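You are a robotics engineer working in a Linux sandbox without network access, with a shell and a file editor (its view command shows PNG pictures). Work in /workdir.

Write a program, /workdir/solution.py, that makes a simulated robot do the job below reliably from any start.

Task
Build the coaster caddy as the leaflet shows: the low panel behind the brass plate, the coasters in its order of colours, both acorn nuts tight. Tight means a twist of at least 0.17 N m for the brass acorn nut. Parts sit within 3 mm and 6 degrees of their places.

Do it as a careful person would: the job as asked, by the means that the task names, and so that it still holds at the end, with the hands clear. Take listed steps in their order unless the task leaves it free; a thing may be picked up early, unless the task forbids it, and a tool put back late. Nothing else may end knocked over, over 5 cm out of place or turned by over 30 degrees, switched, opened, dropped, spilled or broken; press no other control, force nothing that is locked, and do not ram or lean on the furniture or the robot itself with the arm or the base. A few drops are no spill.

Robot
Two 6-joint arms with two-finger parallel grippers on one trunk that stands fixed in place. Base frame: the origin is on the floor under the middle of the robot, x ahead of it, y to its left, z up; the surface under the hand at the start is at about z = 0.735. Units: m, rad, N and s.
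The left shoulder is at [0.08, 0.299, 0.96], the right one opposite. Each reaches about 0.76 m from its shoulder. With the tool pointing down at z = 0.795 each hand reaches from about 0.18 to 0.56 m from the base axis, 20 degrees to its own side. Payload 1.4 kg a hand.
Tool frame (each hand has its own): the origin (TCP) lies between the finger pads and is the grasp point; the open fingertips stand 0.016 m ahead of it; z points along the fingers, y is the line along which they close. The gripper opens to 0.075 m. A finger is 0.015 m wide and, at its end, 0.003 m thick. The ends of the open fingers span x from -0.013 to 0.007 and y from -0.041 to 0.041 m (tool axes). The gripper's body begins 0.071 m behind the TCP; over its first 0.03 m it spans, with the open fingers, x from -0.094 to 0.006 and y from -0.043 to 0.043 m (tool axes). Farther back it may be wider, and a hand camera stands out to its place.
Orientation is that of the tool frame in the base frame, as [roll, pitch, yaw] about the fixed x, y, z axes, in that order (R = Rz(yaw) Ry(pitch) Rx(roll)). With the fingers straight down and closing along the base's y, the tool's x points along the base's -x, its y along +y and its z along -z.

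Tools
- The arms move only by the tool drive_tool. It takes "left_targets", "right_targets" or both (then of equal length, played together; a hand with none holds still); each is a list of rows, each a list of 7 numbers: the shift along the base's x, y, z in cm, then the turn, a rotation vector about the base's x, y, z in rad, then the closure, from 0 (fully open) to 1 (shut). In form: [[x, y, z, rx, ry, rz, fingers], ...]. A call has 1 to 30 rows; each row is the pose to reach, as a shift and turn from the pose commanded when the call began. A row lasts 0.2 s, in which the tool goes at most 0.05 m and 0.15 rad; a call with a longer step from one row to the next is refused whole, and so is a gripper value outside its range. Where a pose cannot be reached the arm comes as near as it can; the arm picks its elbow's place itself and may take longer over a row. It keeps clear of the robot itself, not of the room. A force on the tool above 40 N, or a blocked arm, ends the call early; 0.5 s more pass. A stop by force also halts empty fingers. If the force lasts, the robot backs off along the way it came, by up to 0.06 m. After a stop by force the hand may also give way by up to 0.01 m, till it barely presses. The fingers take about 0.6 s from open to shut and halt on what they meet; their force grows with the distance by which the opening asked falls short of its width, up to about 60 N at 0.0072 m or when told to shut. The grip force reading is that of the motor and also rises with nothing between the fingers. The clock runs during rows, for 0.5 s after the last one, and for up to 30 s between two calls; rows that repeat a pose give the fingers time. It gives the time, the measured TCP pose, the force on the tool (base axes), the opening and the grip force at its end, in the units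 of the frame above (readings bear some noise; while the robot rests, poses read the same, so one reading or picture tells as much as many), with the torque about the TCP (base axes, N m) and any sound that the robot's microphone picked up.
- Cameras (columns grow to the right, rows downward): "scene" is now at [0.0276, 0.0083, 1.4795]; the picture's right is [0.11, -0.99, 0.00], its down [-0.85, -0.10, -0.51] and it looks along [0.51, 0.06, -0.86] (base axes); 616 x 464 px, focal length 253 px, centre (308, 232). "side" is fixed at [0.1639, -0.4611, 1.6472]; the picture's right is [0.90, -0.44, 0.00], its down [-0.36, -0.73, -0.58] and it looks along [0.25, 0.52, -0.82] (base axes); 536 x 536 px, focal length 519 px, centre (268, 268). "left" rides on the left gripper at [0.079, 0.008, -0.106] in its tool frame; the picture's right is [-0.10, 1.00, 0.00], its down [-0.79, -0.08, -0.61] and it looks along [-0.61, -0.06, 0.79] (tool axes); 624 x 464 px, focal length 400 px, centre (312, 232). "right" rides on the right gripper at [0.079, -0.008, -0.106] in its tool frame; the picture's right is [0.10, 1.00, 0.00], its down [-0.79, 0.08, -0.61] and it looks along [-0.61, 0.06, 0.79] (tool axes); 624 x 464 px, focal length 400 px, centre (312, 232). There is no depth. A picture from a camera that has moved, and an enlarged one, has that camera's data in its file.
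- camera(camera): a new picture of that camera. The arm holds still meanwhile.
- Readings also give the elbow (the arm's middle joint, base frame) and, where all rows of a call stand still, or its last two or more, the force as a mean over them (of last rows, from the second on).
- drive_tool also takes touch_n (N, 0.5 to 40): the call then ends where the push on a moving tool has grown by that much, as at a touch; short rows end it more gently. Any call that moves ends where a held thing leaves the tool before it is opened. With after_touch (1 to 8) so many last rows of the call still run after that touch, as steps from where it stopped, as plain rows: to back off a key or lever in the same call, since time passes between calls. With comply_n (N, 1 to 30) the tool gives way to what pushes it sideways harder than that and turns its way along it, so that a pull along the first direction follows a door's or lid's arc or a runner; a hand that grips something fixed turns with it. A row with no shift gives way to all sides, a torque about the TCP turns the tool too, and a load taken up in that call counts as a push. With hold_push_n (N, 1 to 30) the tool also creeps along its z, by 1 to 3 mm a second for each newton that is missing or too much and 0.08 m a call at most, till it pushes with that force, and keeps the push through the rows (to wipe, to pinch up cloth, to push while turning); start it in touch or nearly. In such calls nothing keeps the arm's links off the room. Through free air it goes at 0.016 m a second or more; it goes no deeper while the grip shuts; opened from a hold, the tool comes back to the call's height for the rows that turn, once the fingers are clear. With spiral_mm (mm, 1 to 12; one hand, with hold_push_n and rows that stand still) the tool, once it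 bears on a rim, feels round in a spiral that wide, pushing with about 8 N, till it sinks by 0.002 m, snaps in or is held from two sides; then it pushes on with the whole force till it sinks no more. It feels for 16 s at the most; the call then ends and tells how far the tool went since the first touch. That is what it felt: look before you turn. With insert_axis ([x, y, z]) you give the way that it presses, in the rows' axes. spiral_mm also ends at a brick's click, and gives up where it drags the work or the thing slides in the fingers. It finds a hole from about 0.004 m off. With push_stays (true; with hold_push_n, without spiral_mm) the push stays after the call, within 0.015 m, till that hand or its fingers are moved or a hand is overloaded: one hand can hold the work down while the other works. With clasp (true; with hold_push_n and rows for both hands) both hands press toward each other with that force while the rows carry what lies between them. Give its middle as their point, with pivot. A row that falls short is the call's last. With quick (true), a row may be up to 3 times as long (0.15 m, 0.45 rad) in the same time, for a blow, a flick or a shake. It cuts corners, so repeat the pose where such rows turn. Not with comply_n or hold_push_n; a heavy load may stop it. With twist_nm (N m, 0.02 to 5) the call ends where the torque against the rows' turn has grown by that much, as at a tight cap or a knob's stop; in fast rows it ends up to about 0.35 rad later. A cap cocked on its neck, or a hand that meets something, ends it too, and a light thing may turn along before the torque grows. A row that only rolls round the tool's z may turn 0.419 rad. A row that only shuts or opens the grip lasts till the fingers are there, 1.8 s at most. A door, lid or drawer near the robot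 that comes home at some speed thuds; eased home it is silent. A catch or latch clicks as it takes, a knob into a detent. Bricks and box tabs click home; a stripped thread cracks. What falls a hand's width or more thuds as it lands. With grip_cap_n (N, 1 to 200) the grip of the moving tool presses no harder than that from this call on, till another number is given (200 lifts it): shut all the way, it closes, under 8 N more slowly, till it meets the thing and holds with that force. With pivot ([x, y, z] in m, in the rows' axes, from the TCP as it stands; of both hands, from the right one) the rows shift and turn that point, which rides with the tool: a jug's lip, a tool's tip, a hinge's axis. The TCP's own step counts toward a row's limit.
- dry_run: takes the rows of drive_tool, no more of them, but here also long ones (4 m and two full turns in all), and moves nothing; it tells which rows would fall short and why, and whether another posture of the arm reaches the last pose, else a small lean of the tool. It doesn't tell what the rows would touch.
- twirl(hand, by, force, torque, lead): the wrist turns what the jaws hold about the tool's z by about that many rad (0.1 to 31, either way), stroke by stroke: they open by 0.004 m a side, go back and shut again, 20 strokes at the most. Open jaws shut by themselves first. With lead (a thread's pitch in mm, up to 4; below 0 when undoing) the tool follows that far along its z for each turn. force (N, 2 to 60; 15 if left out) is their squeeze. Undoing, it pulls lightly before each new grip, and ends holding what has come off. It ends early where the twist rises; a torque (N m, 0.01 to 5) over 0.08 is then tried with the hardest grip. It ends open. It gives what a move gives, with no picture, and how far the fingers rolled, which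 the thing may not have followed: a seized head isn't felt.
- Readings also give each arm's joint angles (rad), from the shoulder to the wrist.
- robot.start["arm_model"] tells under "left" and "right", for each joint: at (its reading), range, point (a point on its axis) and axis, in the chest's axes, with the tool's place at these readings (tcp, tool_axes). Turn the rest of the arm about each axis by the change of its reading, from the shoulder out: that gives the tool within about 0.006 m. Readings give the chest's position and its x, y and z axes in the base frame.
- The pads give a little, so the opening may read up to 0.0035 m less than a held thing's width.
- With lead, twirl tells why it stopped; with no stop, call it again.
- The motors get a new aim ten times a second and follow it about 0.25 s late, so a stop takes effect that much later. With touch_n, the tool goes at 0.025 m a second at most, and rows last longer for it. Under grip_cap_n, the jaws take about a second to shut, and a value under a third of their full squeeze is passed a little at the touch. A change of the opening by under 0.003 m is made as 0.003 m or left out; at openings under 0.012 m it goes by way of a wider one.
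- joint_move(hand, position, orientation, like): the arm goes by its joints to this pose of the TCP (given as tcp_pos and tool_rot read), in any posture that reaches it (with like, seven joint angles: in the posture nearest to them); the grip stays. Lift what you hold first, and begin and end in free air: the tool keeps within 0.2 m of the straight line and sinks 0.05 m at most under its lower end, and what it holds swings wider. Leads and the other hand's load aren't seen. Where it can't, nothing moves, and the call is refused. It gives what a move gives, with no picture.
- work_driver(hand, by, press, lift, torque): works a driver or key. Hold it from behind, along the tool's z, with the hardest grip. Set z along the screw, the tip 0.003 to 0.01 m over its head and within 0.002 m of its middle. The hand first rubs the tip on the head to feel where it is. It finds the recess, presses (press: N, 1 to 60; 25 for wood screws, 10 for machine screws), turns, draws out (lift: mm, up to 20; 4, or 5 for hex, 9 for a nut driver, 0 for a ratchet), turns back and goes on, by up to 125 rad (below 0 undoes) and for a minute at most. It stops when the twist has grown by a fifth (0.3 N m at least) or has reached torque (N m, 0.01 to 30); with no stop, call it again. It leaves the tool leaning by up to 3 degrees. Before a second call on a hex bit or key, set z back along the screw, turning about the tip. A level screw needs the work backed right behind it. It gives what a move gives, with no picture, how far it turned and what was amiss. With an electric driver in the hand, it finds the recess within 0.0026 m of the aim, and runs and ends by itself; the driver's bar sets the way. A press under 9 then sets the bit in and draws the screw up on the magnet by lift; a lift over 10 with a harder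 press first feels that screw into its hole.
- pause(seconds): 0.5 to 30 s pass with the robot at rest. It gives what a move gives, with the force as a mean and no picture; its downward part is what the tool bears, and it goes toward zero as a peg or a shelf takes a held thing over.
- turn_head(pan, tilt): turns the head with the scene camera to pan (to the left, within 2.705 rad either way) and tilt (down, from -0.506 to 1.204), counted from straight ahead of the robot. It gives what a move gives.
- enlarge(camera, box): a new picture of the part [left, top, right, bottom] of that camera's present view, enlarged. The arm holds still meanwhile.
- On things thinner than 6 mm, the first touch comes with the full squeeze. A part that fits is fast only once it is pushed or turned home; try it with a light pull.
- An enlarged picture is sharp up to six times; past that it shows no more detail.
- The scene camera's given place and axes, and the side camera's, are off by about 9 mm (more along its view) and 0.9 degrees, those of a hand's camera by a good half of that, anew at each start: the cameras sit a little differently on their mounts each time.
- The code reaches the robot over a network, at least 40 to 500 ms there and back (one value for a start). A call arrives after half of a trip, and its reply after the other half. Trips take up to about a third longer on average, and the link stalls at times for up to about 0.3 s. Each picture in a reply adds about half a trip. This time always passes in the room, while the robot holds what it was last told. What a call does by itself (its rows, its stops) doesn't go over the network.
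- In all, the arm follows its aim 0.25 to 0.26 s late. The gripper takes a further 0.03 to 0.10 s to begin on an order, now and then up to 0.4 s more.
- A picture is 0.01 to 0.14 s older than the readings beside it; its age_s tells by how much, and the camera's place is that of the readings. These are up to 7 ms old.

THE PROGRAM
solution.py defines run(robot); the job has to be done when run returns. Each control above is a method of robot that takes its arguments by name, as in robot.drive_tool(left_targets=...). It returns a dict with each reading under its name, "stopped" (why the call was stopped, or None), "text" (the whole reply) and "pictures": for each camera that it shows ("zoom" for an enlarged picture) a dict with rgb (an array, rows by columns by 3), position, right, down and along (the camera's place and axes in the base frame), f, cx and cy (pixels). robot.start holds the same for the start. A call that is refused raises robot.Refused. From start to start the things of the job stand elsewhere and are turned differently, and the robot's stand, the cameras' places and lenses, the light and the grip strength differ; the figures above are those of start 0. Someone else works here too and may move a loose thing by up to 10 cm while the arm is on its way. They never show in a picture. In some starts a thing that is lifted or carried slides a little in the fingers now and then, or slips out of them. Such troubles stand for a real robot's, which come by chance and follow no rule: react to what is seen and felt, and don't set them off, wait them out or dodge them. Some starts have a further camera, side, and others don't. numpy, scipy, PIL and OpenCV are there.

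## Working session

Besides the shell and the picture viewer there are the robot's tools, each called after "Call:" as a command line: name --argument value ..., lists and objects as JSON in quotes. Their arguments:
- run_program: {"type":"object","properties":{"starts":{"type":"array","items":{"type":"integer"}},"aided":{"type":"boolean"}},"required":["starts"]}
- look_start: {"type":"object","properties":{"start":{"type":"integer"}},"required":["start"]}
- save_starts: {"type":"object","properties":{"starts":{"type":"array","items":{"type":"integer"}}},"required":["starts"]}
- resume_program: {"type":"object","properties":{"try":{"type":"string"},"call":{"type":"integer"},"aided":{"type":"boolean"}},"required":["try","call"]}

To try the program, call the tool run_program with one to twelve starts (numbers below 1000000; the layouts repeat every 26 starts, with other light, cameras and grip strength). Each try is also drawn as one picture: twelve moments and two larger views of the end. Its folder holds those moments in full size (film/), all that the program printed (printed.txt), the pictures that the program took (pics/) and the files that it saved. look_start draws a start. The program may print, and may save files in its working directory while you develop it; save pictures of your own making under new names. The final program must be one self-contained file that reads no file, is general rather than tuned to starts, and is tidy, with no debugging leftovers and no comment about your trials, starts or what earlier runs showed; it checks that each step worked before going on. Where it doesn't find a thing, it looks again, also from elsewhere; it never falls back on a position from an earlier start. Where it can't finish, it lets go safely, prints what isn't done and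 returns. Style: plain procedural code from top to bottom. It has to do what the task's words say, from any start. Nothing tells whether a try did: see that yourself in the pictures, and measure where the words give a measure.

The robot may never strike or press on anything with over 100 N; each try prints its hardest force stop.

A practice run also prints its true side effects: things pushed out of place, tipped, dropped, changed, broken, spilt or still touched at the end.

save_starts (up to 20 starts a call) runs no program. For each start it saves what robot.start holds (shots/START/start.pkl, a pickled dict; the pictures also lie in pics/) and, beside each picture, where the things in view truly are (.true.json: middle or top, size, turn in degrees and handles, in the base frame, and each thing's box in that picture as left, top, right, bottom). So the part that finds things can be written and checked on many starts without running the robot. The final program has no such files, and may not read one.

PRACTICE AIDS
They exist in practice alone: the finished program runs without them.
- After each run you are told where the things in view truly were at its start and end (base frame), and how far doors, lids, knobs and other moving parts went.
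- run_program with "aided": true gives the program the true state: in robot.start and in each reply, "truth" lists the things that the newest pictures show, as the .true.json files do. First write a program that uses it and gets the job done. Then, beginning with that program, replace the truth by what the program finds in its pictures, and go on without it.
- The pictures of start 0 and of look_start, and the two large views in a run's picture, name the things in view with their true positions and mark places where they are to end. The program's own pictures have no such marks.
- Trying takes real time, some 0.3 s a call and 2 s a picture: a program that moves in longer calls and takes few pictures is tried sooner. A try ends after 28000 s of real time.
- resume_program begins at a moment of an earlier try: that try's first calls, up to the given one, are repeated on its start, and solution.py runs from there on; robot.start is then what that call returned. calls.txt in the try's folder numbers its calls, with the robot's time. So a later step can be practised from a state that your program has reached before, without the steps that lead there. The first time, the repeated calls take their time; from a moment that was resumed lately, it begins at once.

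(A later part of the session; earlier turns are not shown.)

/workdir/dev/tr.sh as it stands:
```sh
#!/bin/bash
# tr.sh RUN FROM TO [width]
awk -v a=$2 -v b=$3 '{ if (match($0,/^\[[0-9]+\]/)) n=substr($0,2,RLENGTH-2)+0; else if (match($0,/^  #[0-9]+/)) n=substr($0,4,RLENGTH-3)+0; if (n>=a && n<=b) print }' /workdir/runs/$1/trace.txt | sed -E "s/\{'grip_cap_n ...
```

```bash
cd /workdir/dev; ./tr.sh 016_start58 96 135 175; echo; ./tr.sh 016_start55 50 84 175 | grep -v "^ #.*Mz-\?0.0[0-9] gap 7"
```

```text
 #96 t240.3 r23 F[-2.1, -0.3, -1.2] Mz-0.01 gap 75.1 0.0 
[99] look board:269/0.91 base:111/0.89 left end:128/0.70 rel [-0.63 -0.4 169.64 -0.52 -0.18 -0.07] base [0. -0.09 -0.18] grip [-0.41 -0.1 -0.55 -0.05 -0.19 -0.03]
 #100 t245.0 l3 F[0.9, -1.3, -0.5] Mz-0.01 gap 15.7 51.0 
[100] -> rel [1. -1.94 151.4 -0.37 -0.06 0.05]
[103] look board:260/0.90 base:94/0.88 left end:129/0.69 rel [1.03 -2.35 150.87 -0.35 -0.24 0.14] base [-0. -0.57 -0.22] grip [-0.36 -0.09 -0.24 -0.07 -0.02 -0.06]
 #104 t250.5 l2 F[0.7, -0.3, -1.5] Mz0.01 gap 15.7 50.8 
[104] -> rel [-0.32 -0.35 150.6 0.04 0.05 0.03]
 #105 t252.3 l5 F[1.2, -0.8, -1.1] Mz0.03 gap 15.7 50.3 
[105] -> rel [0.54 0.16 140.65 -0.08 -0.06 0.13]
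[105] ENTER True
 #106 t253.7 l3 {'grip_cap_n': 10} F[1.4, -1.1, 0.7] Mz0.0 gap 15.8 10.9 
[106] -> rel [1.05 0.56 134.17 -0.04 0.35 0.01]
 #107 t255.4 l5 {'grip_cap_n': 10} F[0.9, 1.1, 6.1] Mz0.0 gap 15.8 10.9 
[107] -> rel [-14.58 2.91 129.28 0.74 3.67 1.06]
 #108 t256.8 l3 F[-0.3, -0.5, -1.5] Mz0.02 gap 15.8 11.4 
[108] -> rel [0.14 1.43 135.96 0.36 0.54 0.27]
[111] look board:274/0.88 base:108/0.91 left end:131/0.68 rel [0.99 -0.16 137.46 0.18 -0.49 0.28] base [-0.07 -0.55 -0.16] grip [-1.41 -0.01 -0.83 -0.08 1.06 0.04]
 #112 t262.3 l5 {'grip_cap_n': 10} F[0.4, 2.2, 6.7] Mz-0.02 gap 15.8 11.1 
[112] -> rel [-13.54 1.33 128.83 0.49 3.42 1.27]
 #113 t263.7 l3 F[0.4, -0.3, -2.4] Mz0.03 gap 15.8 11.1 
[113] -> rel [0.77 0.37 134.36 0.19 0.59 0.41]
[116] look board:283/0.87 base:102/0.96 left end:131/0.73 rel [1.1 0.4 136.28 0.2 -0.25 0.15] base [-0.66 -0.28 0.11] grip [-2.71 -0.07 -2.13 -0.04 1.91 0.03]
 #117 t268.8 l5 {'grip_cap_n': 10} F[1.6, 0.7, 6.5] Mz0.01 gap 15.8 11.6 
[117] -> rel [-9.95 1.71 129.54 0.32 3.21 0.88]
 #118 t270.2 l3 F[-0.9, 1.1, -2.5] Mz-0.01 gap 15.8 11.5 
[118] -> rel [5.59 0.19 135.93 -0.12 -0.04 -0.22]
[121] look board:282/0.87 base:104/0.95 left end:124/0.67 rel [0.95 -0.04 137.88 -0.17 1.4 -0.78] base [-1.93 0.24 0.76] grip [-3.45 -0.01 -3.58 -0.07 0.53 0.03]
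 #122 t276.0 l5 {'grip_cap_n': 10} F[0.4, 1.6, 7.8] Mz-0.03 gap 15.8 11.4 
[122] -> rel [-8.84 1.88 128.86 0.44 3.22 0.57]
 #123 t277.4 l3 F[0.2, 0.0, -0.6] Mz0.0 gap 15.8 11.1 
[123] -> rel [5.94 0.27 134.37 0.37 0.06 0.26]
[126] look board:295/0.86 base:108/0.94 left end:134/0.66 rel [0.86 -0.13 136.45 0.25 1.63 -0.19] base [-3.03 0.78 1.31] grip [-4.57 -0.01 -4.97 -0.11 -0.98 0.07]
[126] SLIDE_IN failed
 #127 t282.1 l3 F[-0.6, 1.3, -2.7] Mz0.01 gap 15.8 10.9 
[127] -> rel [6.43 -2.06 162.77 -0.12 0.56 -0.47]
[127] INSERT left end False [6.43 -2.06 162.77 -0.12 0.56 -0.47]
 #128 t283.5 l3 F[-1.1, 0.6, -2.6] Mz-0.02 gap 15.8 11.6 
 #129 t289.0 r22 F[0.3, -1.3, -0.2] Mz-0.01 gap 75.1 0.1 
[129] NO WATCHER
[131] look board:90/0.98 base:48/0.83 left end:36/0.61 rel [0.36 1.9 167.38 0.06 0.23 -0.32] base [-3.1 0.92 1.44] grip [-3.96 0.02 -5.16 -0.05 -1.28 0.06]
 #132 t292.4 l3 F[-2.7, 2.0, -1.9] Mz0.0 gap 15.8 10.8 
[132] -> rel [0.32 0.29 153.92 0.05 -0.17 -0.17]
[134] look board:88/0.98 base:39/0.97 left end:39/0.59 rel [-0.37 0.4 154.17 0.06 0.05 -0.18] base [-3.11 0.86 1.47] grip [-4.16 0.03 -5.1 -0.07 -1.47 0.07]
 #135 t295.7 l3 F[0.5, 0.1, -0.5] Mz-0.03 gap 15.8 10.7 
[135] -> rel [0.86 0.11 148.99 0.04 -0.28 0.1 ]

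 #50 t130.8 r3 F[1.1, 0.0, -0.4] Mz0.02 gap 15.6 56.0 
[50] -> rel [-0.83 -0.13 153. -0.03 0.11 0.11]
[53] look board:229/0.99 base:165/0.88 right end:173/0.90 rel [-1.03 -0.27 153. -0.12 0.2 0.13] base [0.07 -0.06 -0.01] grip [0.03 0.06 -0.35 -0.14 0.27 0.12]
 #54 t134.2 r3 F[1.1, -0.7, 0.2] Mz-0.02 gap 15.6 55.6 
[54] -> rel [0.57 -1.37 149.68 -0.37 0.02 -0.1 ]
 #55 t135.8 r4 F[1.8, 1.6, -0.5] Mz-0.01 gap 15.6 56.0 
[55] -> rel [-0.15 -0.74 140.49 -0.14 -0.03 -0.01]
[55] ENTER True
 #56 t137.1 r3 {'grip_cap_n': 10} F[1.0, 0.2, 1.7] Mz0.01 gap 16.0 12.8 
[56] -> rel [-1.24 0.52 134.48 0.26 0.05 -0.14]
 #57 t138.8 r5 {'grip_cap_n': 10} F[0.9, -0.7, 7.8] Mz0.01 gap 16.0 12.4 
[57] -> rel [19.47 2.07 129.85 0.57 -4.74 -0.58]
 #58 t140.2 r3 F[-0.8, -0.1, -2.3] Mz0.03 gap 16.0 12.5 
[58] -> rel [4.04 -0.09 137.98 0.13 -1.72 -0.24]
[61] look board:235/0.98 base:186/0.84 right end:177/0.79 rel [-1.19 -0.18 139.3 0.02 2.48 -0. ] base [-1.23 -0.81 -0.6 ] grip [-0.42 0.06 -1.02 0.09 4.52 0.21]
 #62 t146.5 r6 {'grip_cap_n': 10} F[1.3, -0.3, 7.0] Mz0.0 gap 16.0 12.7 
[62] -> rel [16.25 1.5 129.27 0.59 -4.05 -0.73]
 #63 t147.8 r3 F[-0.1, -0.7, -2.1] Mz-0.02 gap 16.0 12.9 
[63] -> rel [-2.69 -0.86 134.31 -0.21 0.12 -0.16]
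[66] look board:224/0.96 base:193/0.12 right end:175/0.77 rel [-11.63 -1.83 137.06 -0.27 4.72 -0.74] base [-0.82 -0.37 -0.19] grip [-1.9 0.14 -2.27 0.16 9.18 0.19]
 #67 t154.0 r5 {'grip_cap_n': 10} F[-0.1, -1.0, 7.5] Mz0.02 gap 16.0 12.0 
[67] -> rel [8.97 -0.71 128.38 -0.13 -3.17 -0.45]
 #68 t155.3 r3 F[-1.3, -1.2, -1.8] Mz-0.01 gap 16.0 12.6 
[68] -> rel [-6.79 -0.8 132.36 -0.2 0.27 -0.08]
[71] look board:195/0.95 base:193/0.11 right end:171/0.80 rel [-12.23 -1.56 134.68 -0.28 3.35 -0.35] base [-0.64 -0.5 -0.03] grip [-3.27 0.12 -3.18 0.16 12.32 0.14]
 #72 t160.6 r5 {'grip_cap_n': 10} F[0.7, -0.4, 7.1] Mz-0.03 gap 16.0 12.7 
[72] -> rel [8.38 -0.24 128.99 0.09 -3.48 -0.66]
 #73 t161.9 r3 F[-0.3, -0.7, -1.2] Mz-0.03 gap 16.0 12.5 
[73] -> rel [-7.33 -0.74 133.24 0. 0.03 -0.23]
[76] look board:198/0.95 base:194/0.13 right end:168/0.82 rel [-13.01 -1.32 135.2 -0.02 3.28 -0.4 ] base [-0.32 -0.72 0.03] grip [-4.48 0.05 -3.72 0.14 15.64 0.1 ]
[76] SLIDE_IN failed
 #77 t166.9 r3 F[-1.6, 0.4, -2.9] Mz0.0 gap 16.0 12.5 
[77] -> rel [-18.28 -0.23 163.97 -0.03 4.52 0.21]
[77] INSERT right end False [-18.28 -0.23 163.97 -0.03 4.52 0.21]
 #78 t168.5 r4 F[-0.5, 0.6, -1.5] Mz0.02 gap 16.0 12.8 
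[82] look board:193/0.97 base:168/0.13 right end:172/0.84 rel [0.76 3.95 167.46 0.48 -0.3 0.63] base [-0.53 -2.2 -0.31] grip [-4.71 0.03 -3.39 0.17 14.81 0.17]
[83] LOOK_FOR base True [-6.85 -3.28 -0.01 -0.03 -0.01 -3.38] None
[83] INSERT right end False [11.85 5.5 167.43 0.51 -0.28 3.71]
```

```bash
cd /workdir/runs; for r in 016_*; do awk -v r=$r '/PLAN .* end /{p=$3} /PLAN .*(panel|coaster|handle|nut)/{p=""} /ENTER True/ && p!=""{printf "%s %s:", substr(r,10), p; on=1; n=0} on && /-> /{ s=$0; sub(/.*rel \[ */,"",s); split(s,a," "); if (a[3]>100) printf " (%.1f %.1f %.1f %.1f)",a[1],a[2],a[3],a[5]} on && /look/{s=$0; sub(/.*rel \[ */,"",s); split(s,a," "); if (a[3]>100) printf " L%.1f",a[3]} on && /INSERT/{print ""; on=0}' $r/trace.txt | cut -c1-250; done
```

```text
53 right: (-1.6 0.4 135.2 0.1) (5.7 -0.3 119.9 -2.0) (2.6 0.5 126.4 -1.3) L127.7 (-3.1 0.4 116.6 0.1) (0.0 0.0 0.0 0.7)
53 left: (0.9 -0.2 135.5 0.3) (-14.3 1.0 125.0 3.2) (-3.9 0.5 131.3 1.1) L133.4 (2.9 1.5 116.3 0.1) (0.0 0.0 0.0 1.3)
55 right: (-1.2 0.5 134.5 0.1) (19.5 2.1 129.8 -4.7) (4.0 -0.1 138.0 -1.7) L139.3 (16.2 1.5 129.3 -4.0) (-2.7 -0.9 134.3 0.1) L137.1 (9.0 -0.7 128.4 -3.2) (-6.8 -0.8 132.4 0.3) L134.7 (8.4 -0.2 129.0 -3.5) (-7.3 -0.7 133.2 0.0) L135.2 (-18.3 -0.2 164
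55 right: (-0.9 -0.1 133.9 -0.3) (-1.0 0.8 117.1 -0.1) (0.0 0.0 0.0 0.2)
55 left: (0.4 0.1 134.5 0.4) (-1.9 0.2 117.7 1.1) (0.0 0.0 0.0 1.1)
58 right: (-0.8 0.1 133.9 -0.3) (-0.7 1.0 116.2 -0.5) (0.0 0.0 0.0 2.4)
58 left: (1.1 0.6 134.2 0.3) (-14.6 2.9 129.3 3.7) (0.1 1.4 136.0 0.5) L137.5 (-13.5 1.3 128.8 3.4) (0.8 0.4 134.4 0.6) L136.3 (-9.9 1.7 129.5 3.2) (5.6 0.2 135.9 -0.0) L137.9 (-8.8 1.9 128.9 3.2) (5.9 0.3 134.4 0.1) L136.4 (6.4 -2.1 162.8 0.6)
59 right: (-0.9 -0.3 134.4 -0.4) (11.5 1.4 123.8 -2.7) (1.5 0.2 129.8 -0.7) L131.4 (-3.9 0.7 114.8 0.1) (0.0 0.0 0.0 0.1)
59 left: (1.1 0.0 133.8 0.2) (-2.7 0.5 118.1 0.9) (0.0 0.0 0.0 0.0)
60 right: (-1.1 0.6 134.1 -0.5) (2.2 0.4 115.7 -0.8) (0.0 0.0 0.0 1.2)
60 left: (1.4 -0.3 135.2 0.0) (0.2 0.2 117.2 0.7) (0.0 0.0 0.0 -0.6)
61 right: (-0.9 -0.1 134.1 -0.4) (3.5 0.5 117.0 -1.2) (0.0 0.0 0.0 2.5)
61 left: (1.2 0.4 134.5 0.0) (-18.8 2.9 126.6 4.3) (-3.5 0.4 133.6 1.2) L137.3 (-12.4 0.4 125.3 3.2) (3.9 -0.5 130.0 0.1) L134.2 L136.1 (3.3 0.6 116.8 0.4) (0.0 0.0 0.0 0.6)
63 right: (-1.1 -0.5 134.0 -0.4) (5.7 0.1 118.1 -1.9) (0.0 0.0 0.0 0.3)
63 left: (0.8 -0.8 134.4 0.3) (-3.9 0.8 118.8 1.5) (0.0 0.0 0.0 1.4)
64 right: (-1.0 0.4 134.3 -0.1) (-1.4 0.4 116.0 -0.5) (0.0 0.0 0.0 1.2)
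64 left: (0.8 -0.6 135.7 0.4) (-0.7 -0.1 118.8 0.9) (0.0 0.0 0.0 0.6)
67 right: (-0.7 -0.4 135.1 -0.6) (3.2 0.7 118.8 -1.0) (0.0 0.0 0.0 0.8)
67 left: (1.2 -0.9 134.5 0.2) (-1.6 -0.3 117.5 1.0) (0.0 0.0 0.0 0.7)
69 right: (-1.5 0.0 134.2 -0.1) (-1.2 0.1 116.3 -0.4) (0.0 0.0 0.0 1.1)
69 left: (1.2 -0.3 135.5 0.1) (-4.2 0.5 119.7 1.4) (-2.7 0.1 125.7 1.0) L126.5 (2.6 0.7 116.7 0.1) (0.0 0.0 0.0 0.8)
76 right: (-0.2 0.2 133.7 -0.5) (7.4 1.1 119.3 -1.9) (2.9 0.3 124.5 -1.0) L124.9 (-1.5 0.2 117.3 -0.1) (0.0 0.0 0.0 1.6)
76 left: (0.4 -0.2 135.5 0.3) (-1.8 1.2 119.2 1.2) (0.8 1.5 126.9 0.5) L127.9 (1.6 0.2 116.0 0.4) (0.0 0.0 0.0 0.8)
```

```bash
cd /workdir; ls; wc -l src/*; cat src/p7_handling.py
```

```text
dev
old
pics
runs
shots
solution.py
src
start0
summ.py
summ2.py
  274 src/p1_shapes.py
  255 src/p2_vision.py
  215 src/p3_arms.py
  274 src/p4_moves.py
  239 src/p5_looking.py
  133 src/p6_planning.py
  253 src/p7_handling.py
  136 src/p8_job.py
 1779 total


# ---------------------------------------------------------------- taking and placing

SLIDES = grid_steps(span(15, 1.5), [0], span(15, 1.5), pitch=span(20, 2))
TAPS = [(0, 0), (0, 0), (0, 0.6), (0, -0.6), (0.7, 0), (-0.7, 0), (0.7, 0.9), (-0.7, -0.9), (0.7, -0.9), (-0.7, 0.9)]


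def set_opening(cell, arm, opening, **options):
    """Opens or shuts the fingers, with the arm eased where it stands."""
    arm.opening = opening
    drive(cell, arm, [arm.read] * 3, **options)


def hand_for(arm, T):
    """The hand's pose at which its load is at T."""
    return T @ inverse(arm.grip.pose @ arm.load.pose)


def rise(cell, arm, height):
    """Lifts the hand by height, or by as much of it as the arm can."""
    for share in np.linspace(1, 0.1, 10):
        T = raised(arm.hand.pose, share * height)
        joints = joints_for(arm, T)
        if joints is not None and joint_room(joints) > min(0.04, joint_room(arm.joints)):
            return straight(cell, arm, T, speed=12, rest=0)
    return False


def swing(cell, arm, axis, grip, angle, sink=0, **options):
    """Turns the hand about an upright axis, starting from the pose grip in that axis' frame."""
    path = (joints_for(arm, axis @ upright(z=-sink * min(1, 10 * share), yaw=angle * share) @ grip)
            for share in eased(2 + int(abs(angle) / 5)))
    path = itertools.takewhile(lambda joints: joints is not None, path)
    return drive(cell, arm, [as_read(arm, joints) for joints in path], **options)


def holds(arm, way):
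    return way.width - 3.5 < arm.gap < way.width + 1.5


def approach(cell, arm, thing, grip, way):
    """Brings the open fingers around a thing, checking from above that it is there."""
    height, arm.opening = hover_height(thing, grip), opening_for(way)
    park(cell, other_arm(cell, arm))
    if not travel(cell, arm, raised(place_of(thing) @ grip, height)) or not look_at(cell, [arm], thing):
        return False
    T = place_of(thing) @ grip
    for level in (height - 10, 0):
        straight(cell, arm, raised(T, level))
    if 1.2 < apart(arm.hand.pose, T) < 5:
        straight(cell, arm, T)
    if apart(arm.hand.pose, T) < 3.5:
        return True
    rise(cell, arm, height)
    return False


def take(cell, thing, plan):
    """Grips a thing and lifts it. Tells whether the hand has it."""
    arm = plan.arm
    if not approach(cell, arm, thing, plan.grip, plan.way):
        return False
    arm.grip.pose = motion(between(arm.hand.pose, place_of(thing) @ plan.grip) * ALONG_PADS)
    set_opening(cell, arm, 0, grip_cap_n=200)
    if not holds(arm, plan.way):
        set_opening(cell, arm, opening_for(plan.way))
        rise(cell, arm, hover_height(thing, plan.grip))
        return False
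    thing.parent, thing.pose, arm.load = arm.grip, inverse(plan.grip), thing
    rise(cell, arm, 120)
    return True


def let_go(cell, arm, way, parent):
    """Opens the fingers and draws the hand up from what it held."""
    thing, height = arm.load, hover_height(arm.load, inverse(arm.grip.pose @ arm.load.pose))
    put(thing, place_of(thing), parent)
    arm.load = None
    set_opening(cell, arm, opening_for(way) - 2)
    rise(cell, arm, height + 15)


def seat_of(cell, thing, seat):
    """Where a part has to go now: panels follow the grooves of the ends, all else the base."""
    T = place_of(cell.things["base"]) @ seat
    if not thing.name.endswith("panel"):
        return T
    right, left = [apply(inverse(T) @ place_of(cell.things[name]), np.array([s * seat[0, 3], 3.4, SHOULDER]))
                   for name, s in (("right end", 1), ("left end", -1))]
    return T @ upright((left + right)[0] / 2, 0, 0, -np.degrees(np.arctan((left - right)[0] / (left - right)[1])))


def off_seat(cell, thing, seat):
    """How far a part's middle is from its place in a seat, whichever way round it may sit."""
    middle = pose((0, 0, thing.shape.high[2] / 2))
    return min(apart(seat_of(cell, thing, seat) @ upright(yaw=turn) @ middle, place_of(thing) @ middle, 25)
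               for turn in (range(0, 360, 2) if thing.name.endswith("nut") else handling(thing.name).turns))


def look_at_load(cell, arms, goal):
    """Measures how the first arm's load stands to its goal, finding it again if it has slid."""
    thing, grip = arms[0].load, arms[0].grip
    views = pictures(cell, arms, np.r_[extent(thing)[::2], extent(thing, goal)])
    ends = [(cell.things[name], IN_PLACE) for name in ("right end", "left end") if thing.name.endswith("panel")]
    grip.pose = motion(between(np.eye(4), grip.pose) * ALONG_PADS)
    found = refine(cell, views, [(grip, IN_HAND), *ends])
    if snap(cell, views, grip, SLIDES, AFTER_SLIDE, found):
        found = refine(cell, views, [(grip, IN_HAND), *ends])
    return found


def enter(cell, arms, seat, way):
    """Lines the load up over its opening and taps it down until it goes in."""
    arm, thing = arms[0], arms[0].load
    for attempt, tap in enumerate(TAPS):
        for level in (7, 2.5, -5.5, -9):
            goal = raised(seat_of(cell, thing, seat), way.mouth) @ upright(*tap)
            target = hand_for(arm, raised(goal, level))
            if not straight(cell, arm, target, speed=8 if level > 5 else 3, touching=level < 0) and level > 0:
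                return False
            depth = -between(goal, place_of(thing))[2]
            if depth > way.bite:
                return True
            if level == 7 and attempt == 0 or level < 0 and depth < 2:
                look_at_load(cell, arms, goal)
            if level < 0 and -between(goal, place_of(thing))[2] < 2:
                break
    return False


def slide_in(cell, arms, seat, plan):
    """Slides the load down its guide, backing off and looking where it binds. Tells whether it got there."""
    arm, thing, way, binds = arms[0], arms[0].load, plan.way, 0
    end, backward = plan.drop + 1.5, unit(arm.hand.pose[:3, 0] * (1, 1, 0))
    stations = [h for h in (134, 115, 80, 45, 18) if end + 8 < h < way.mouth - 12] + [end] * 3
    while stations and binds < 4:
        held_back = way.back * (1 + binds / 2) * np.clip((stations[0] - 20) / 80, 0, 1)
        goal = pose(held_back * backward) @ raised(seat_of(cell, thing, seat), stations[0])
        straight(cell, arm, hand_for(arm, goal), speed=6, touching=True, grip_cap_n=way.squeeze)
        miss = between(goal, place_of(thing))
        if miss[2] > 4:
            straight(cell, arm, hand_for(arm, raised(goal, miss[2] + 5)))
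            look_at_load(cell, arms, goal)
            binds += 1
            continue
        arm.command = arm.read
        if stations.pop(0) == 18:
            look_at_load(cell, arms, goal)
        elif len(stations) < 3 and np.hypot(*miss[:2]) < 0.9 and miss[2] < 1.5:
            return True
    return not stations


def start_thread(cell, arms, seat, plan):
    """Turns a nut that has gone over its rod into the thread."""
    arm, axis = arms[0], seat_of(cell, arms[0].load, seat)
    swing(cell, arm, axis, inverse(axis) @ arm.hand.pose, plan.way.twist, 1.5, touching=True, twist_nm=0.2)
    return True


def insert(cell, thing, plan, seat):
    """Carries the load to its seat and lets it go there. Tells whether it went in."""
    arm, way, base = plan.arm, plan.way, cell.things["base"]
    mouth = raised(seat_of(cell, thing, seat), way.mouth)
    if not travel(cell, arm, hand_for(arm, pose(way.entry) @ raised(mouth, 5))):
        return False
    poses = [hand_for(arm, raised(mouth, height) @ upright(yaw=way.twist * share))
             for height, share in ((5, 0), (-way.mouth / 2, 0.5), (plan.drop - way.mouth, 1))]
    arms = watch(cell, arm, poses, mouth[:3, 3])
    found = look_at_load(cell, arms, mouth)
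    if not is_seen(found, riders(cell, base)):
        look_for(cell, base, scene_view(cell, extent(base) * (2, 2, 1)))
        return False
    if not is_seen(found, [thing]):
        return False
    if not (enter(cell, arms, seat, way) and (start_thread if way.twist else slide_in)(cell, arms, seat, plan)):
        rise(cell, arm, between(place_of(thing), raised(mouth, way.entry[2] + 5))[2])
        return False
    step = between(seat_of(cell, thing, seat), place_of(thing))
    let_go(cell, arm, way, base)
    put(thing, seat_of(cell, thing, seat) @ motion(step * (1, 1, 0, 0, 0, not way.twist)), base)
    if not is_seen(refine(cell, pictures(cell, arms, extent(thing)), [(thing, way.play)]), [thing]):
        find(cell, thing, [seat_of(cell, thing, seat)])
    return True


def set_down(cell, arm, spots):
    """Stands the load on the first of the spots that the hand can get to. Tells whether there was one."""
    thing = arm.load
    way, things = handling(thing.name), obstacles(cell)
    park(cell, other_arm(cell, arm))
    for spot in spots:
        joints = joints_for(arm, hand_for(arm, spot))
        if (joints is not None and grip_room(arm, joints, hand_spheres(opening_for(way)), things) > 2
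                and travel(cell, arm, hand_for(arm, raised(spot, 45)))):
            straight(cell, arm, hand_for(arm, raised(spot, 10)))
            look_at_load(cell, [arm], spot)
            straight(cell, arm, hand_for(arm, raised(spot, 3)))
            straight(cell, arm, hand_for(arm, raised(spot, -2)), speed=3, touching=True)
            T = place_of(thing)
            if T[2, 3] < spot[2, 3] + 3:
                let_go(cell, arm, way, None)
                thing.pose = upright(T[0, 3], T[1, 3], spot[2, 3], heading(T))
                return True
            rise(cell, arm, 45)
    return False


def put_aside(cell, arm):
    """Stands the load anywhere on the mat where there is room; the handle goes back on its blocks."""
    spots = [upright(x, y, 0, yaw) for x, y in itertools.product((-108, -40, 50, 115), (20, -40, 80, -310, -130, 130))
             for yaw in round(heading(place_of(arm.load)) / 90) * 90 + np.array([0, 45, -45, 90, -90, 180])]
    if arm.load.name == "handle":
        spots = [kit()["handle"].pose @ upright(yaw=turn) for turn in (0, 180)]
    return set_down(cell, arm, clear_spots(cell, arm.load, spots))


def move_part(cell, thing, seat, plan):
    """Carries out a plan. Tells whether the part is afterwards known to stand somewhere."""
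    arm, turned = plan.arm, inverse(place_of(cell.things["base"])) @ plan.goal
    if not take(cell, thing, plan):
        return False
    if plan.way.mouth:
        done = insert(cell, thing, plan, turned) or insert(cell, thing, plan, turned)
    else:
        done = set_down(cell, arm, [plan.goal])
    if not done:
        if not put_aside(cell, arm):
            raise Unfinished(f"the {thing.name} could neither be fitted nor put down")
        find(cell, cell.things["base"])
    return True


def fit_part(cell, thing, seat):
    """Brings a part to its seat, finding it again and trying anew after each mishap."""
    failed = []
    for attempt in range(8):
        plan, origin = plan_part(cell, thing, place_of(cell.things["base"]) @ seat, failed), place_of(thing)
        if plan is None:
            raise Unfinished(f"no hand can take the {thing.name} to its place")
        try:
            known, seats = move_part(cell, thing, seat, plan), [origin] if thing.parent else []
        except Slipped:
            known, seats, plan.arm.load = False, [seat_of(cell, thing, seat)], None
            put(thing, origin, None)
            rise(cell, plan.arm, 60)
        if not known:
            find(cell, thing, seats)
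        if off_seat(cell, thing, seat) < (2.6 if attempt < 2 else 3):
            return
        failed.append(plan)
    raise Unfinished(f"the {thing.name} did not go into its place")
```

```bash
cd /workdir; cat src/p8_job.py; cat src/p6_planning.py
```

```text
# ---------------------------------------------------------------- tightening the nuts

SNUG_TWIST, TIGHT_TWIST = 0.15, 0.32  # N m as read; the second leaves room for the joints' friction over 0.17
LONGEST_STROKE, WRENCH_STROKE = 135, 70
ON_THREAD = spread((0.2, 0.2, 0.5), 0.1)


def plan_strokes(cell, nut):
    """The hand, its pitch and the range of yaw that turn a nut on its rod farthest at a time."""
    axis, things = pose(place_of(nut)[:3, 3]), obstacles(cell, nut, cell.things["handle"])
    of_hand, plans = hand_spheres(opening_for(handling(nut.name))), []
    for arm, pitch in itertools.product(cell.arms, range(20, 46, 5)):
        def is_free(yaw):
            low, high = [joints_for(arm, raised(axis, h) @ nut_grip(yaw, pitch)) for h in (-THREAD_LENGTH, 15)]
            return (low is not None and high is not None and min(joint_room(low), joint_room(high)) > 0.07
                    and room_to_things(arm_spheres(arm, low, of_hand), things, 10) > 9)

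        runs = [list(run) for free, run in itertools.groupby(range(-135, 136, 5), is_free) if free]
        plans += [Record(arm=arm, pitch=pitch, middle=np.mean(run), stroke=min(np.ptp(run), LONGEST_STROKE),
                         worth=min(np.ptp(run), LONGEST_STROKE + 20) - pitch) for run in runs]
    return max([plan for plan in plans if plan.stroke >= 45], key=lambda plan: plan.worth, default=None)


def rod_axis(cell, nut, height):
    """An upright frame on a nut's rod, so high over the handle."""
    return pose(apply(place_of(cell.things["base"]), np.array([0, assembly()[nut.name][1, 3], NUT_SEAT + height])))


def wrench(cell, arm, axis, grip, stroke):
    """Turns a seated nut on in small steps. Tells whether the twist has twice been read as tight."""
    tight = 0
    for angle in np.arange(3, stroke, 3):
        joints = joints_for(arm, axis @ upright(yaw=-angle) @ grip)
        if joints is None or not drive(cell, arm, [as_read(arm, joints)] * 3, touching=True):
            return False
        tight += arm.twist > TIGHT_TWIST
        if tight == 2:
            return True
    return False


def reach_nut(cell, nut):
    """Brings open fingers around a nut at the start of its thread. Returns the plan for its strokes."""
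    for _ in range(3):
        put(nut, rod_axis(cell, nut, THREAD_LENGTH), cell.things["base"])
        plan = plan_strokes(cell, nut)
        if plan and approach(cell, plan.arm, nut, nut_grip(plan.middle, plan.pitch), handling(nut.name)):
            return plan
        find(cell, cell.things["base"])
    raise Unfinished(f"no hand got around the {nut.name} on its rod")


def tighten(cell, nut):
    """Screws a nut down stroke by stroke, watching it sink, and pulls it tight."""
    way, plan = handling(nut.name), reach_nut(cell, nut)
    arm, height, snug, tight = plan.arm, THREAD_LENGTH, False, False
    for _ in range(int(2 * 360 * THREAD_LENGTH / THREAD_PITCH / plan.stroke)):
        stroke, axis = min(plan.stroke, WRENCH_STROKE) if snug else plan.stroke, rod_axis(cell, nut, height)
        yaw = heading(arm.hand.pose)
        swing(cell, arm, axis, nut_grip(yaw, plan.pitch), plan.middle + stroke / 2 - yaw)
        set_opening(cell, arm, 0, grip_cap_n=200)
        yaw, grip, stopped = heading(arm.hand.pose), inverse(axis) @ arm.hand.pose, False
        if holds(arm, way) and snug:
            tight = wrench(cell, arm, axis, grip, stroke)
        elif holds(arm, way):
            stopped = not swing(cell, arm, axis, grip, -stroke, 1, touching=True, twist_nm=SNUG_TWIST)
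        height -= (yaw - heading(arm.hand.pose)) / 360 * THREAD_PITCH
        set_opening(cell, arm, opening_for(way))
        put(nut, rod_axis(cell, nut, max(height, 0)), cell.things["base"])
        refine(cell, [hand_view(cell, arm)], [(nut, ON_THREAD)])
        height = np.clip(nut.pose[2, 3] - NUT_SEAT, 0, THREAD_LENGTH + 1)
        snug = stopped and height < 1.5
        if tight:
            break
    rise(cell, arm, 50)
    if not tight or height > 1.5:
        raise Unfinished(f"the {nut.name} did not get tight")


# ---------------------------------------------------------------- the job

def misplaced(cell):
    """Looks the finished caddy over. Returns the parts that are not seen in their places."""
    seats = {name: raised(seat, -THREAD_LENGTH * name.endswith("nut")) for name, seat in assembly().items()}
    doubtful = [cell.things[name] for name in seats]
    for view in outlooks(cell, place_of(cell.things["base"])[:3, 3]):
        found = refine(cell, [view], [(thing, IN_PLACE) for thing in doubtful])
        doubtful = [thing for thing in doubtful
                    if not (is_seen(found, [thing]) and off_seat(cell, thing, seats[thing.name]) < 3)]
        if not doubtful:
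            break
    return [thing.name for thing in doubtful]


def withdraw(cell):
    """Puts down what a hand still holds, if need be on what lies under it, and takes both hands away."""
    for arm in cell.arms:
        try:
            if arm.load and not put_aside(cell, arm):
                straight(cell, arm, raised(arm.hand.pose, -extent(arm.load)[:, 2].min()), touch_n=6)
                let_go(cell, arm, handling(arm.load.name), None)
        except (Slipped, cell.robot.Refused):
            arm.load = None
    for arm in cell.arms:
        park(cell, arm)


def prepare(cell):
    """Finds the board and the parts, and learns the arms' errors."""
    for arm in cell.arms:
        park(cell, arm)
    find_board(cell)
    name_coasters(cell)
    for arm in cell.arms:
        calibrate(cell, arm)
        park(cell, arm)
    find_nuts(cell)


def run(robot):
    cell, seats = new_cell(robot), assembly()
    undone = list(seats)
    try:
        prepare(cell)
        for name, seat in seats.items():
            fit_part(cell, cell.things[name], seat)
            if name.endswith("nut"):
                tighten(cell, cell.things[name])
            undone.remove(name)
        undone = misplaced(cell)
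    except (Unfinished, robot.Refused) as trouble:
        print(f"Stopped: {trouble}.")
    withdraw(cell)
    print("Not done: " + ", ".join(undone) if undone else "The caddy is built and both nuts are tight.")


# ---------------------------------------------------------------- how parts are held

def slab_grips(across, spots, pitches):
    """Ways to hold a part by its faces: (hand in the part's frame, cost) for spots (along, up, cost)."""
    return [(tool_pose((along * (across == "y"), along * (across == "x"), up), yaw + 90 * (across == "x"), pitch),
             cost + (pitch / 50) ** 2 * 0.3)
            for along, up, cost in spots for yaw in (0, 180) for pitch in pitches]


def nut_grip(yaw, pitch):
    """The hand in a nut's frame when the fingertips hold its knurled wall."""
    return tool_pose((0, 0, 8.5), yaw, pitch) @ pose((0, 0, -11.5))


def way_of(width, grips, mouth, entry, play, drops=(0,), turns=(0, 180), bite=4, twist=0, squeeze=200, back=0):
    """How a kind of part is handled.

    width: between the fingers; mouth: how high over its seat it meets the opening that takes it;
    entry: from where it comes to that; play: how far it may lie off its seat; drops: how high over
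    its seat it may be let go; turns: which ways round it may sit; bite: how deep it is surely in;
    twist: by how much it is turned before it is let go; squeeze: the grip's force while it slides in;
    back: how far the hand holds back meanwhile, as friction bends the wrist ahead and would wedge the part.
    """
    return Record(width=width, grips=grips, mouth=mouth, entry=entry, play=play, drops=drops, turns=turns,
                  bite=bite, twist=twist, squeeze=squeeze, back=back)


def handling(name):
    if name.endswith("end"):
        spots = [(0, 105, 0), (-12, 96, 0.3), (12, 96, 0.3), (-24, 80, 1), (24, 80, 1)]
        return way_of(16, slab_grips("y", spots, range(0, 56, 5)), ROD_TOP - FLOOR, (0, 0, 15),
                      spread((0.6, 0.6, 2), (0.2, 0.2, 1)), turns=[0], squeeze=10, back=2.5)
    if name.endswith("panel"):
        tall = name.startswith("tall")
        spots = [(y, 58 if tall else 33, (y / 40) ** 2) for y in range(-45, 46, 15)]
        return way_of(6, slab_grips("x", spots, range(-55, 56, 5)), SHOULDER, (-28, 0, 95) if tall else (-10, 0, 25),
                      spread((0.3, 0.7, 2), (0.5, 0.2, 0.2)), drops=range(0, 25, 6))
    if name.endswith("coaster"):
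        spots = [(x, 81, (x / 35) ** 2) for x in range(-30, 31, 10)]
        return way_of(6, slab_grips("y", spots, range(0, 56, 5)), RIB_TOP - FLOOR, (0, 0, 92),
                      spread((1, 0.4, 2), (2, 0.5, 0.4)))
    if name.endswith("nut"):
        grips = [(nut_grip(yaw, pitch), pitch / 100) for yaw in range(0, 360, 20) for pitch in (25, 35, 45)]
        return way_of(24.5, grips, ROD_TOP - NUT_SEAT - THREAD_LENGTH, (0, 0, 25), spread((0.3, 0.3, 1), 0.1),
                      turns=range(0, 360, 20), bite=3, twist=-30)
    spots = [(y, up, (y / 35) ** 2 + (up - 14) / 8) for y in range(-45, 46, 15) for up in (14, 18)]
    return way_of(26, slab_grips("x", spots, range(-55, 56, 5)), ROD_TOP - FLOOR - END_HEIGHT, (0, 0, 15),
                  spread((1, 1, 2), (0.7, 0.7, 0.5)))


def opening_for(way):
    return way.width + 9


def hover_height(thing, grip):
    """How far over its grip the hand is clear of a thing."""
    return thing.shape.high[2] - grip[2, 3] + 30


def grip_room(arm, joints, of_hand, things):
    """The room around a hand that grips. The fingertips may come close to the mat."""
    spheres = arm_spheres(arm, joints, of_hand)
    if (spheres[:, 2] - spheres[:, 3]).min() < 1.5:
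        return 0
    spheres[:, 2] = np.maximum(spheres[:, 2], 9)
    return room_to_things(spheres, things, 8)


def plan_move(cell, thing, start, goals, way, failed, bound=np.inf):
    """The best way for one hand to take a thing from start to one of the goals, or None."""
    things, plans, best = obstacles(cell, thing), [], None
    of_hand = hand_spheres(opening_for(way))
    for arm, (grip, cost) in itertools.product(cell.arms, way.grips):
        taking = joints_for(arm, start @ grip)
        over = None if taking is None else joints_for(arm, raised(start @ grip, hover_height(thing, grip) + 10))
        cost += sum(plan.arm is arm and apart(plan.grip, grip) < 8 for plan in failed)
        for goal in goals if over is not None else ():
            mouth = raised(goal, way.mouth + 5)
            stops = (joints_for(arm, T @ grip) for T in (pose(way.entry) @ mouth, mouth, mouth @ upright(yaw=way.twist)))
            stops = list(itertools.takewhile(lambda joints: joints is not None, stops))
            if len(stops) == 3:
                reach = min(joint_room(j) for j in (taking, over, *stops))
                plans.append(Record(arm=arm, grip=grip, goal=goal, way=way, taking=taking,
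                                    cost=cost + 0.08 / reach + 0.1 * np.abs(over - stops[0]).max()))
    for plan in sorted(plans, key=lambda p: p.cost):
        if plan.cost > bound:
            break
        arm, base_cost = plan.arm, plan.cost
        room = min(grip_room(arm, plan.taking, of_hand, things),
                   room_to_things(arm_spheres(arm, plan.taking, BODY_SPHERES), [new_thing("", thing.shape, start)], 8))
        for drop in way.drops if room > 2 else ():
            giving = joints_for(arm, raised(plan.goal @ plan.grip, drop))
            least = 0 if giving is None else min(room, grip_room(arm, giving, of_hand, things))
            if least > 2 and base_cost + 8 / least - 1 + drop / 12 < bound:
                plan.cost, plan.room, plan.drop = base_cost + 8 / least - 1 + drop / 12, least, drop
                best, bound = plan, plan.cost
    return best


def clear_spots(cell, thing, spots):
    """Those of the poses on the mat at which a thing would stand clear of all else."""
    return [spot for spot in spots if room_around(cell, thing, apply(raised(spot, 15), thing.shape.middle)) > 12]


def plan_part(cell, thing, seat, failed):
    """The next move of a part: to its seat, or else to a free spot from which that can be reached."""
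    way, start = handling(thing.name), place_of(thing)
    goals = [seat @ upright(yaw=turn) for turn in way.turns]
    direct = plan_move(cell, thing, start, goals, way, failed)
    best, bound = direct, 12 if direct is None else direct.cost - 1 - 15 / way.width
    resting = way_of(way.width, way.grips, 0, (0, 0, 40), way.play)
    spots = [upright(-108, y, 0, yaw) for y in (20, -10, 50) for yaw in (0, 90, -90)]
    for spot in clear_spots(cell, thing, spots) if bound > 0 else ():
        second = plan_move(cell, thing, spot, goals, way, [], bound)
        first = second and plan_move(cell, thing, start, [spot], resting, failed, bound - second.cost)
        if first:
            best, bound = first, first.cost + second.cost
    return best


def assembly():
    """The parts in the leaflet's order, each with its seat on the base: for a nut, the start of its thread."""
    seats = {"right end": upright(0, -ROD_Y, FLOOR), "left end": upright(0, ROD_Y, FLOOR, 180),
             "tall panel": upright(GROOVE_X, 0, FLOOR), "low panel": upright(-GROOVE_X, 0, FLOOR)}
    for k, colour in enumerate(("black", "green", "burgundy")):
        for which, side in (("first", -1), ("second", 1)):
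            seats[f"{which} {colour} coaster"] = upright(0, side * (k + 0.5) * SLOT_PITCH, FLOOR)
    seats["handle"] = upright(0, 0, FLOOR + END_HEIGHT)
    for name, y in (("right nut", -ROD_Y), ("left nut", ROD_Y)):
        seats[name] = upright(0, y, NUT_SEAT + THREAD_LENGTH)
    return seats
```

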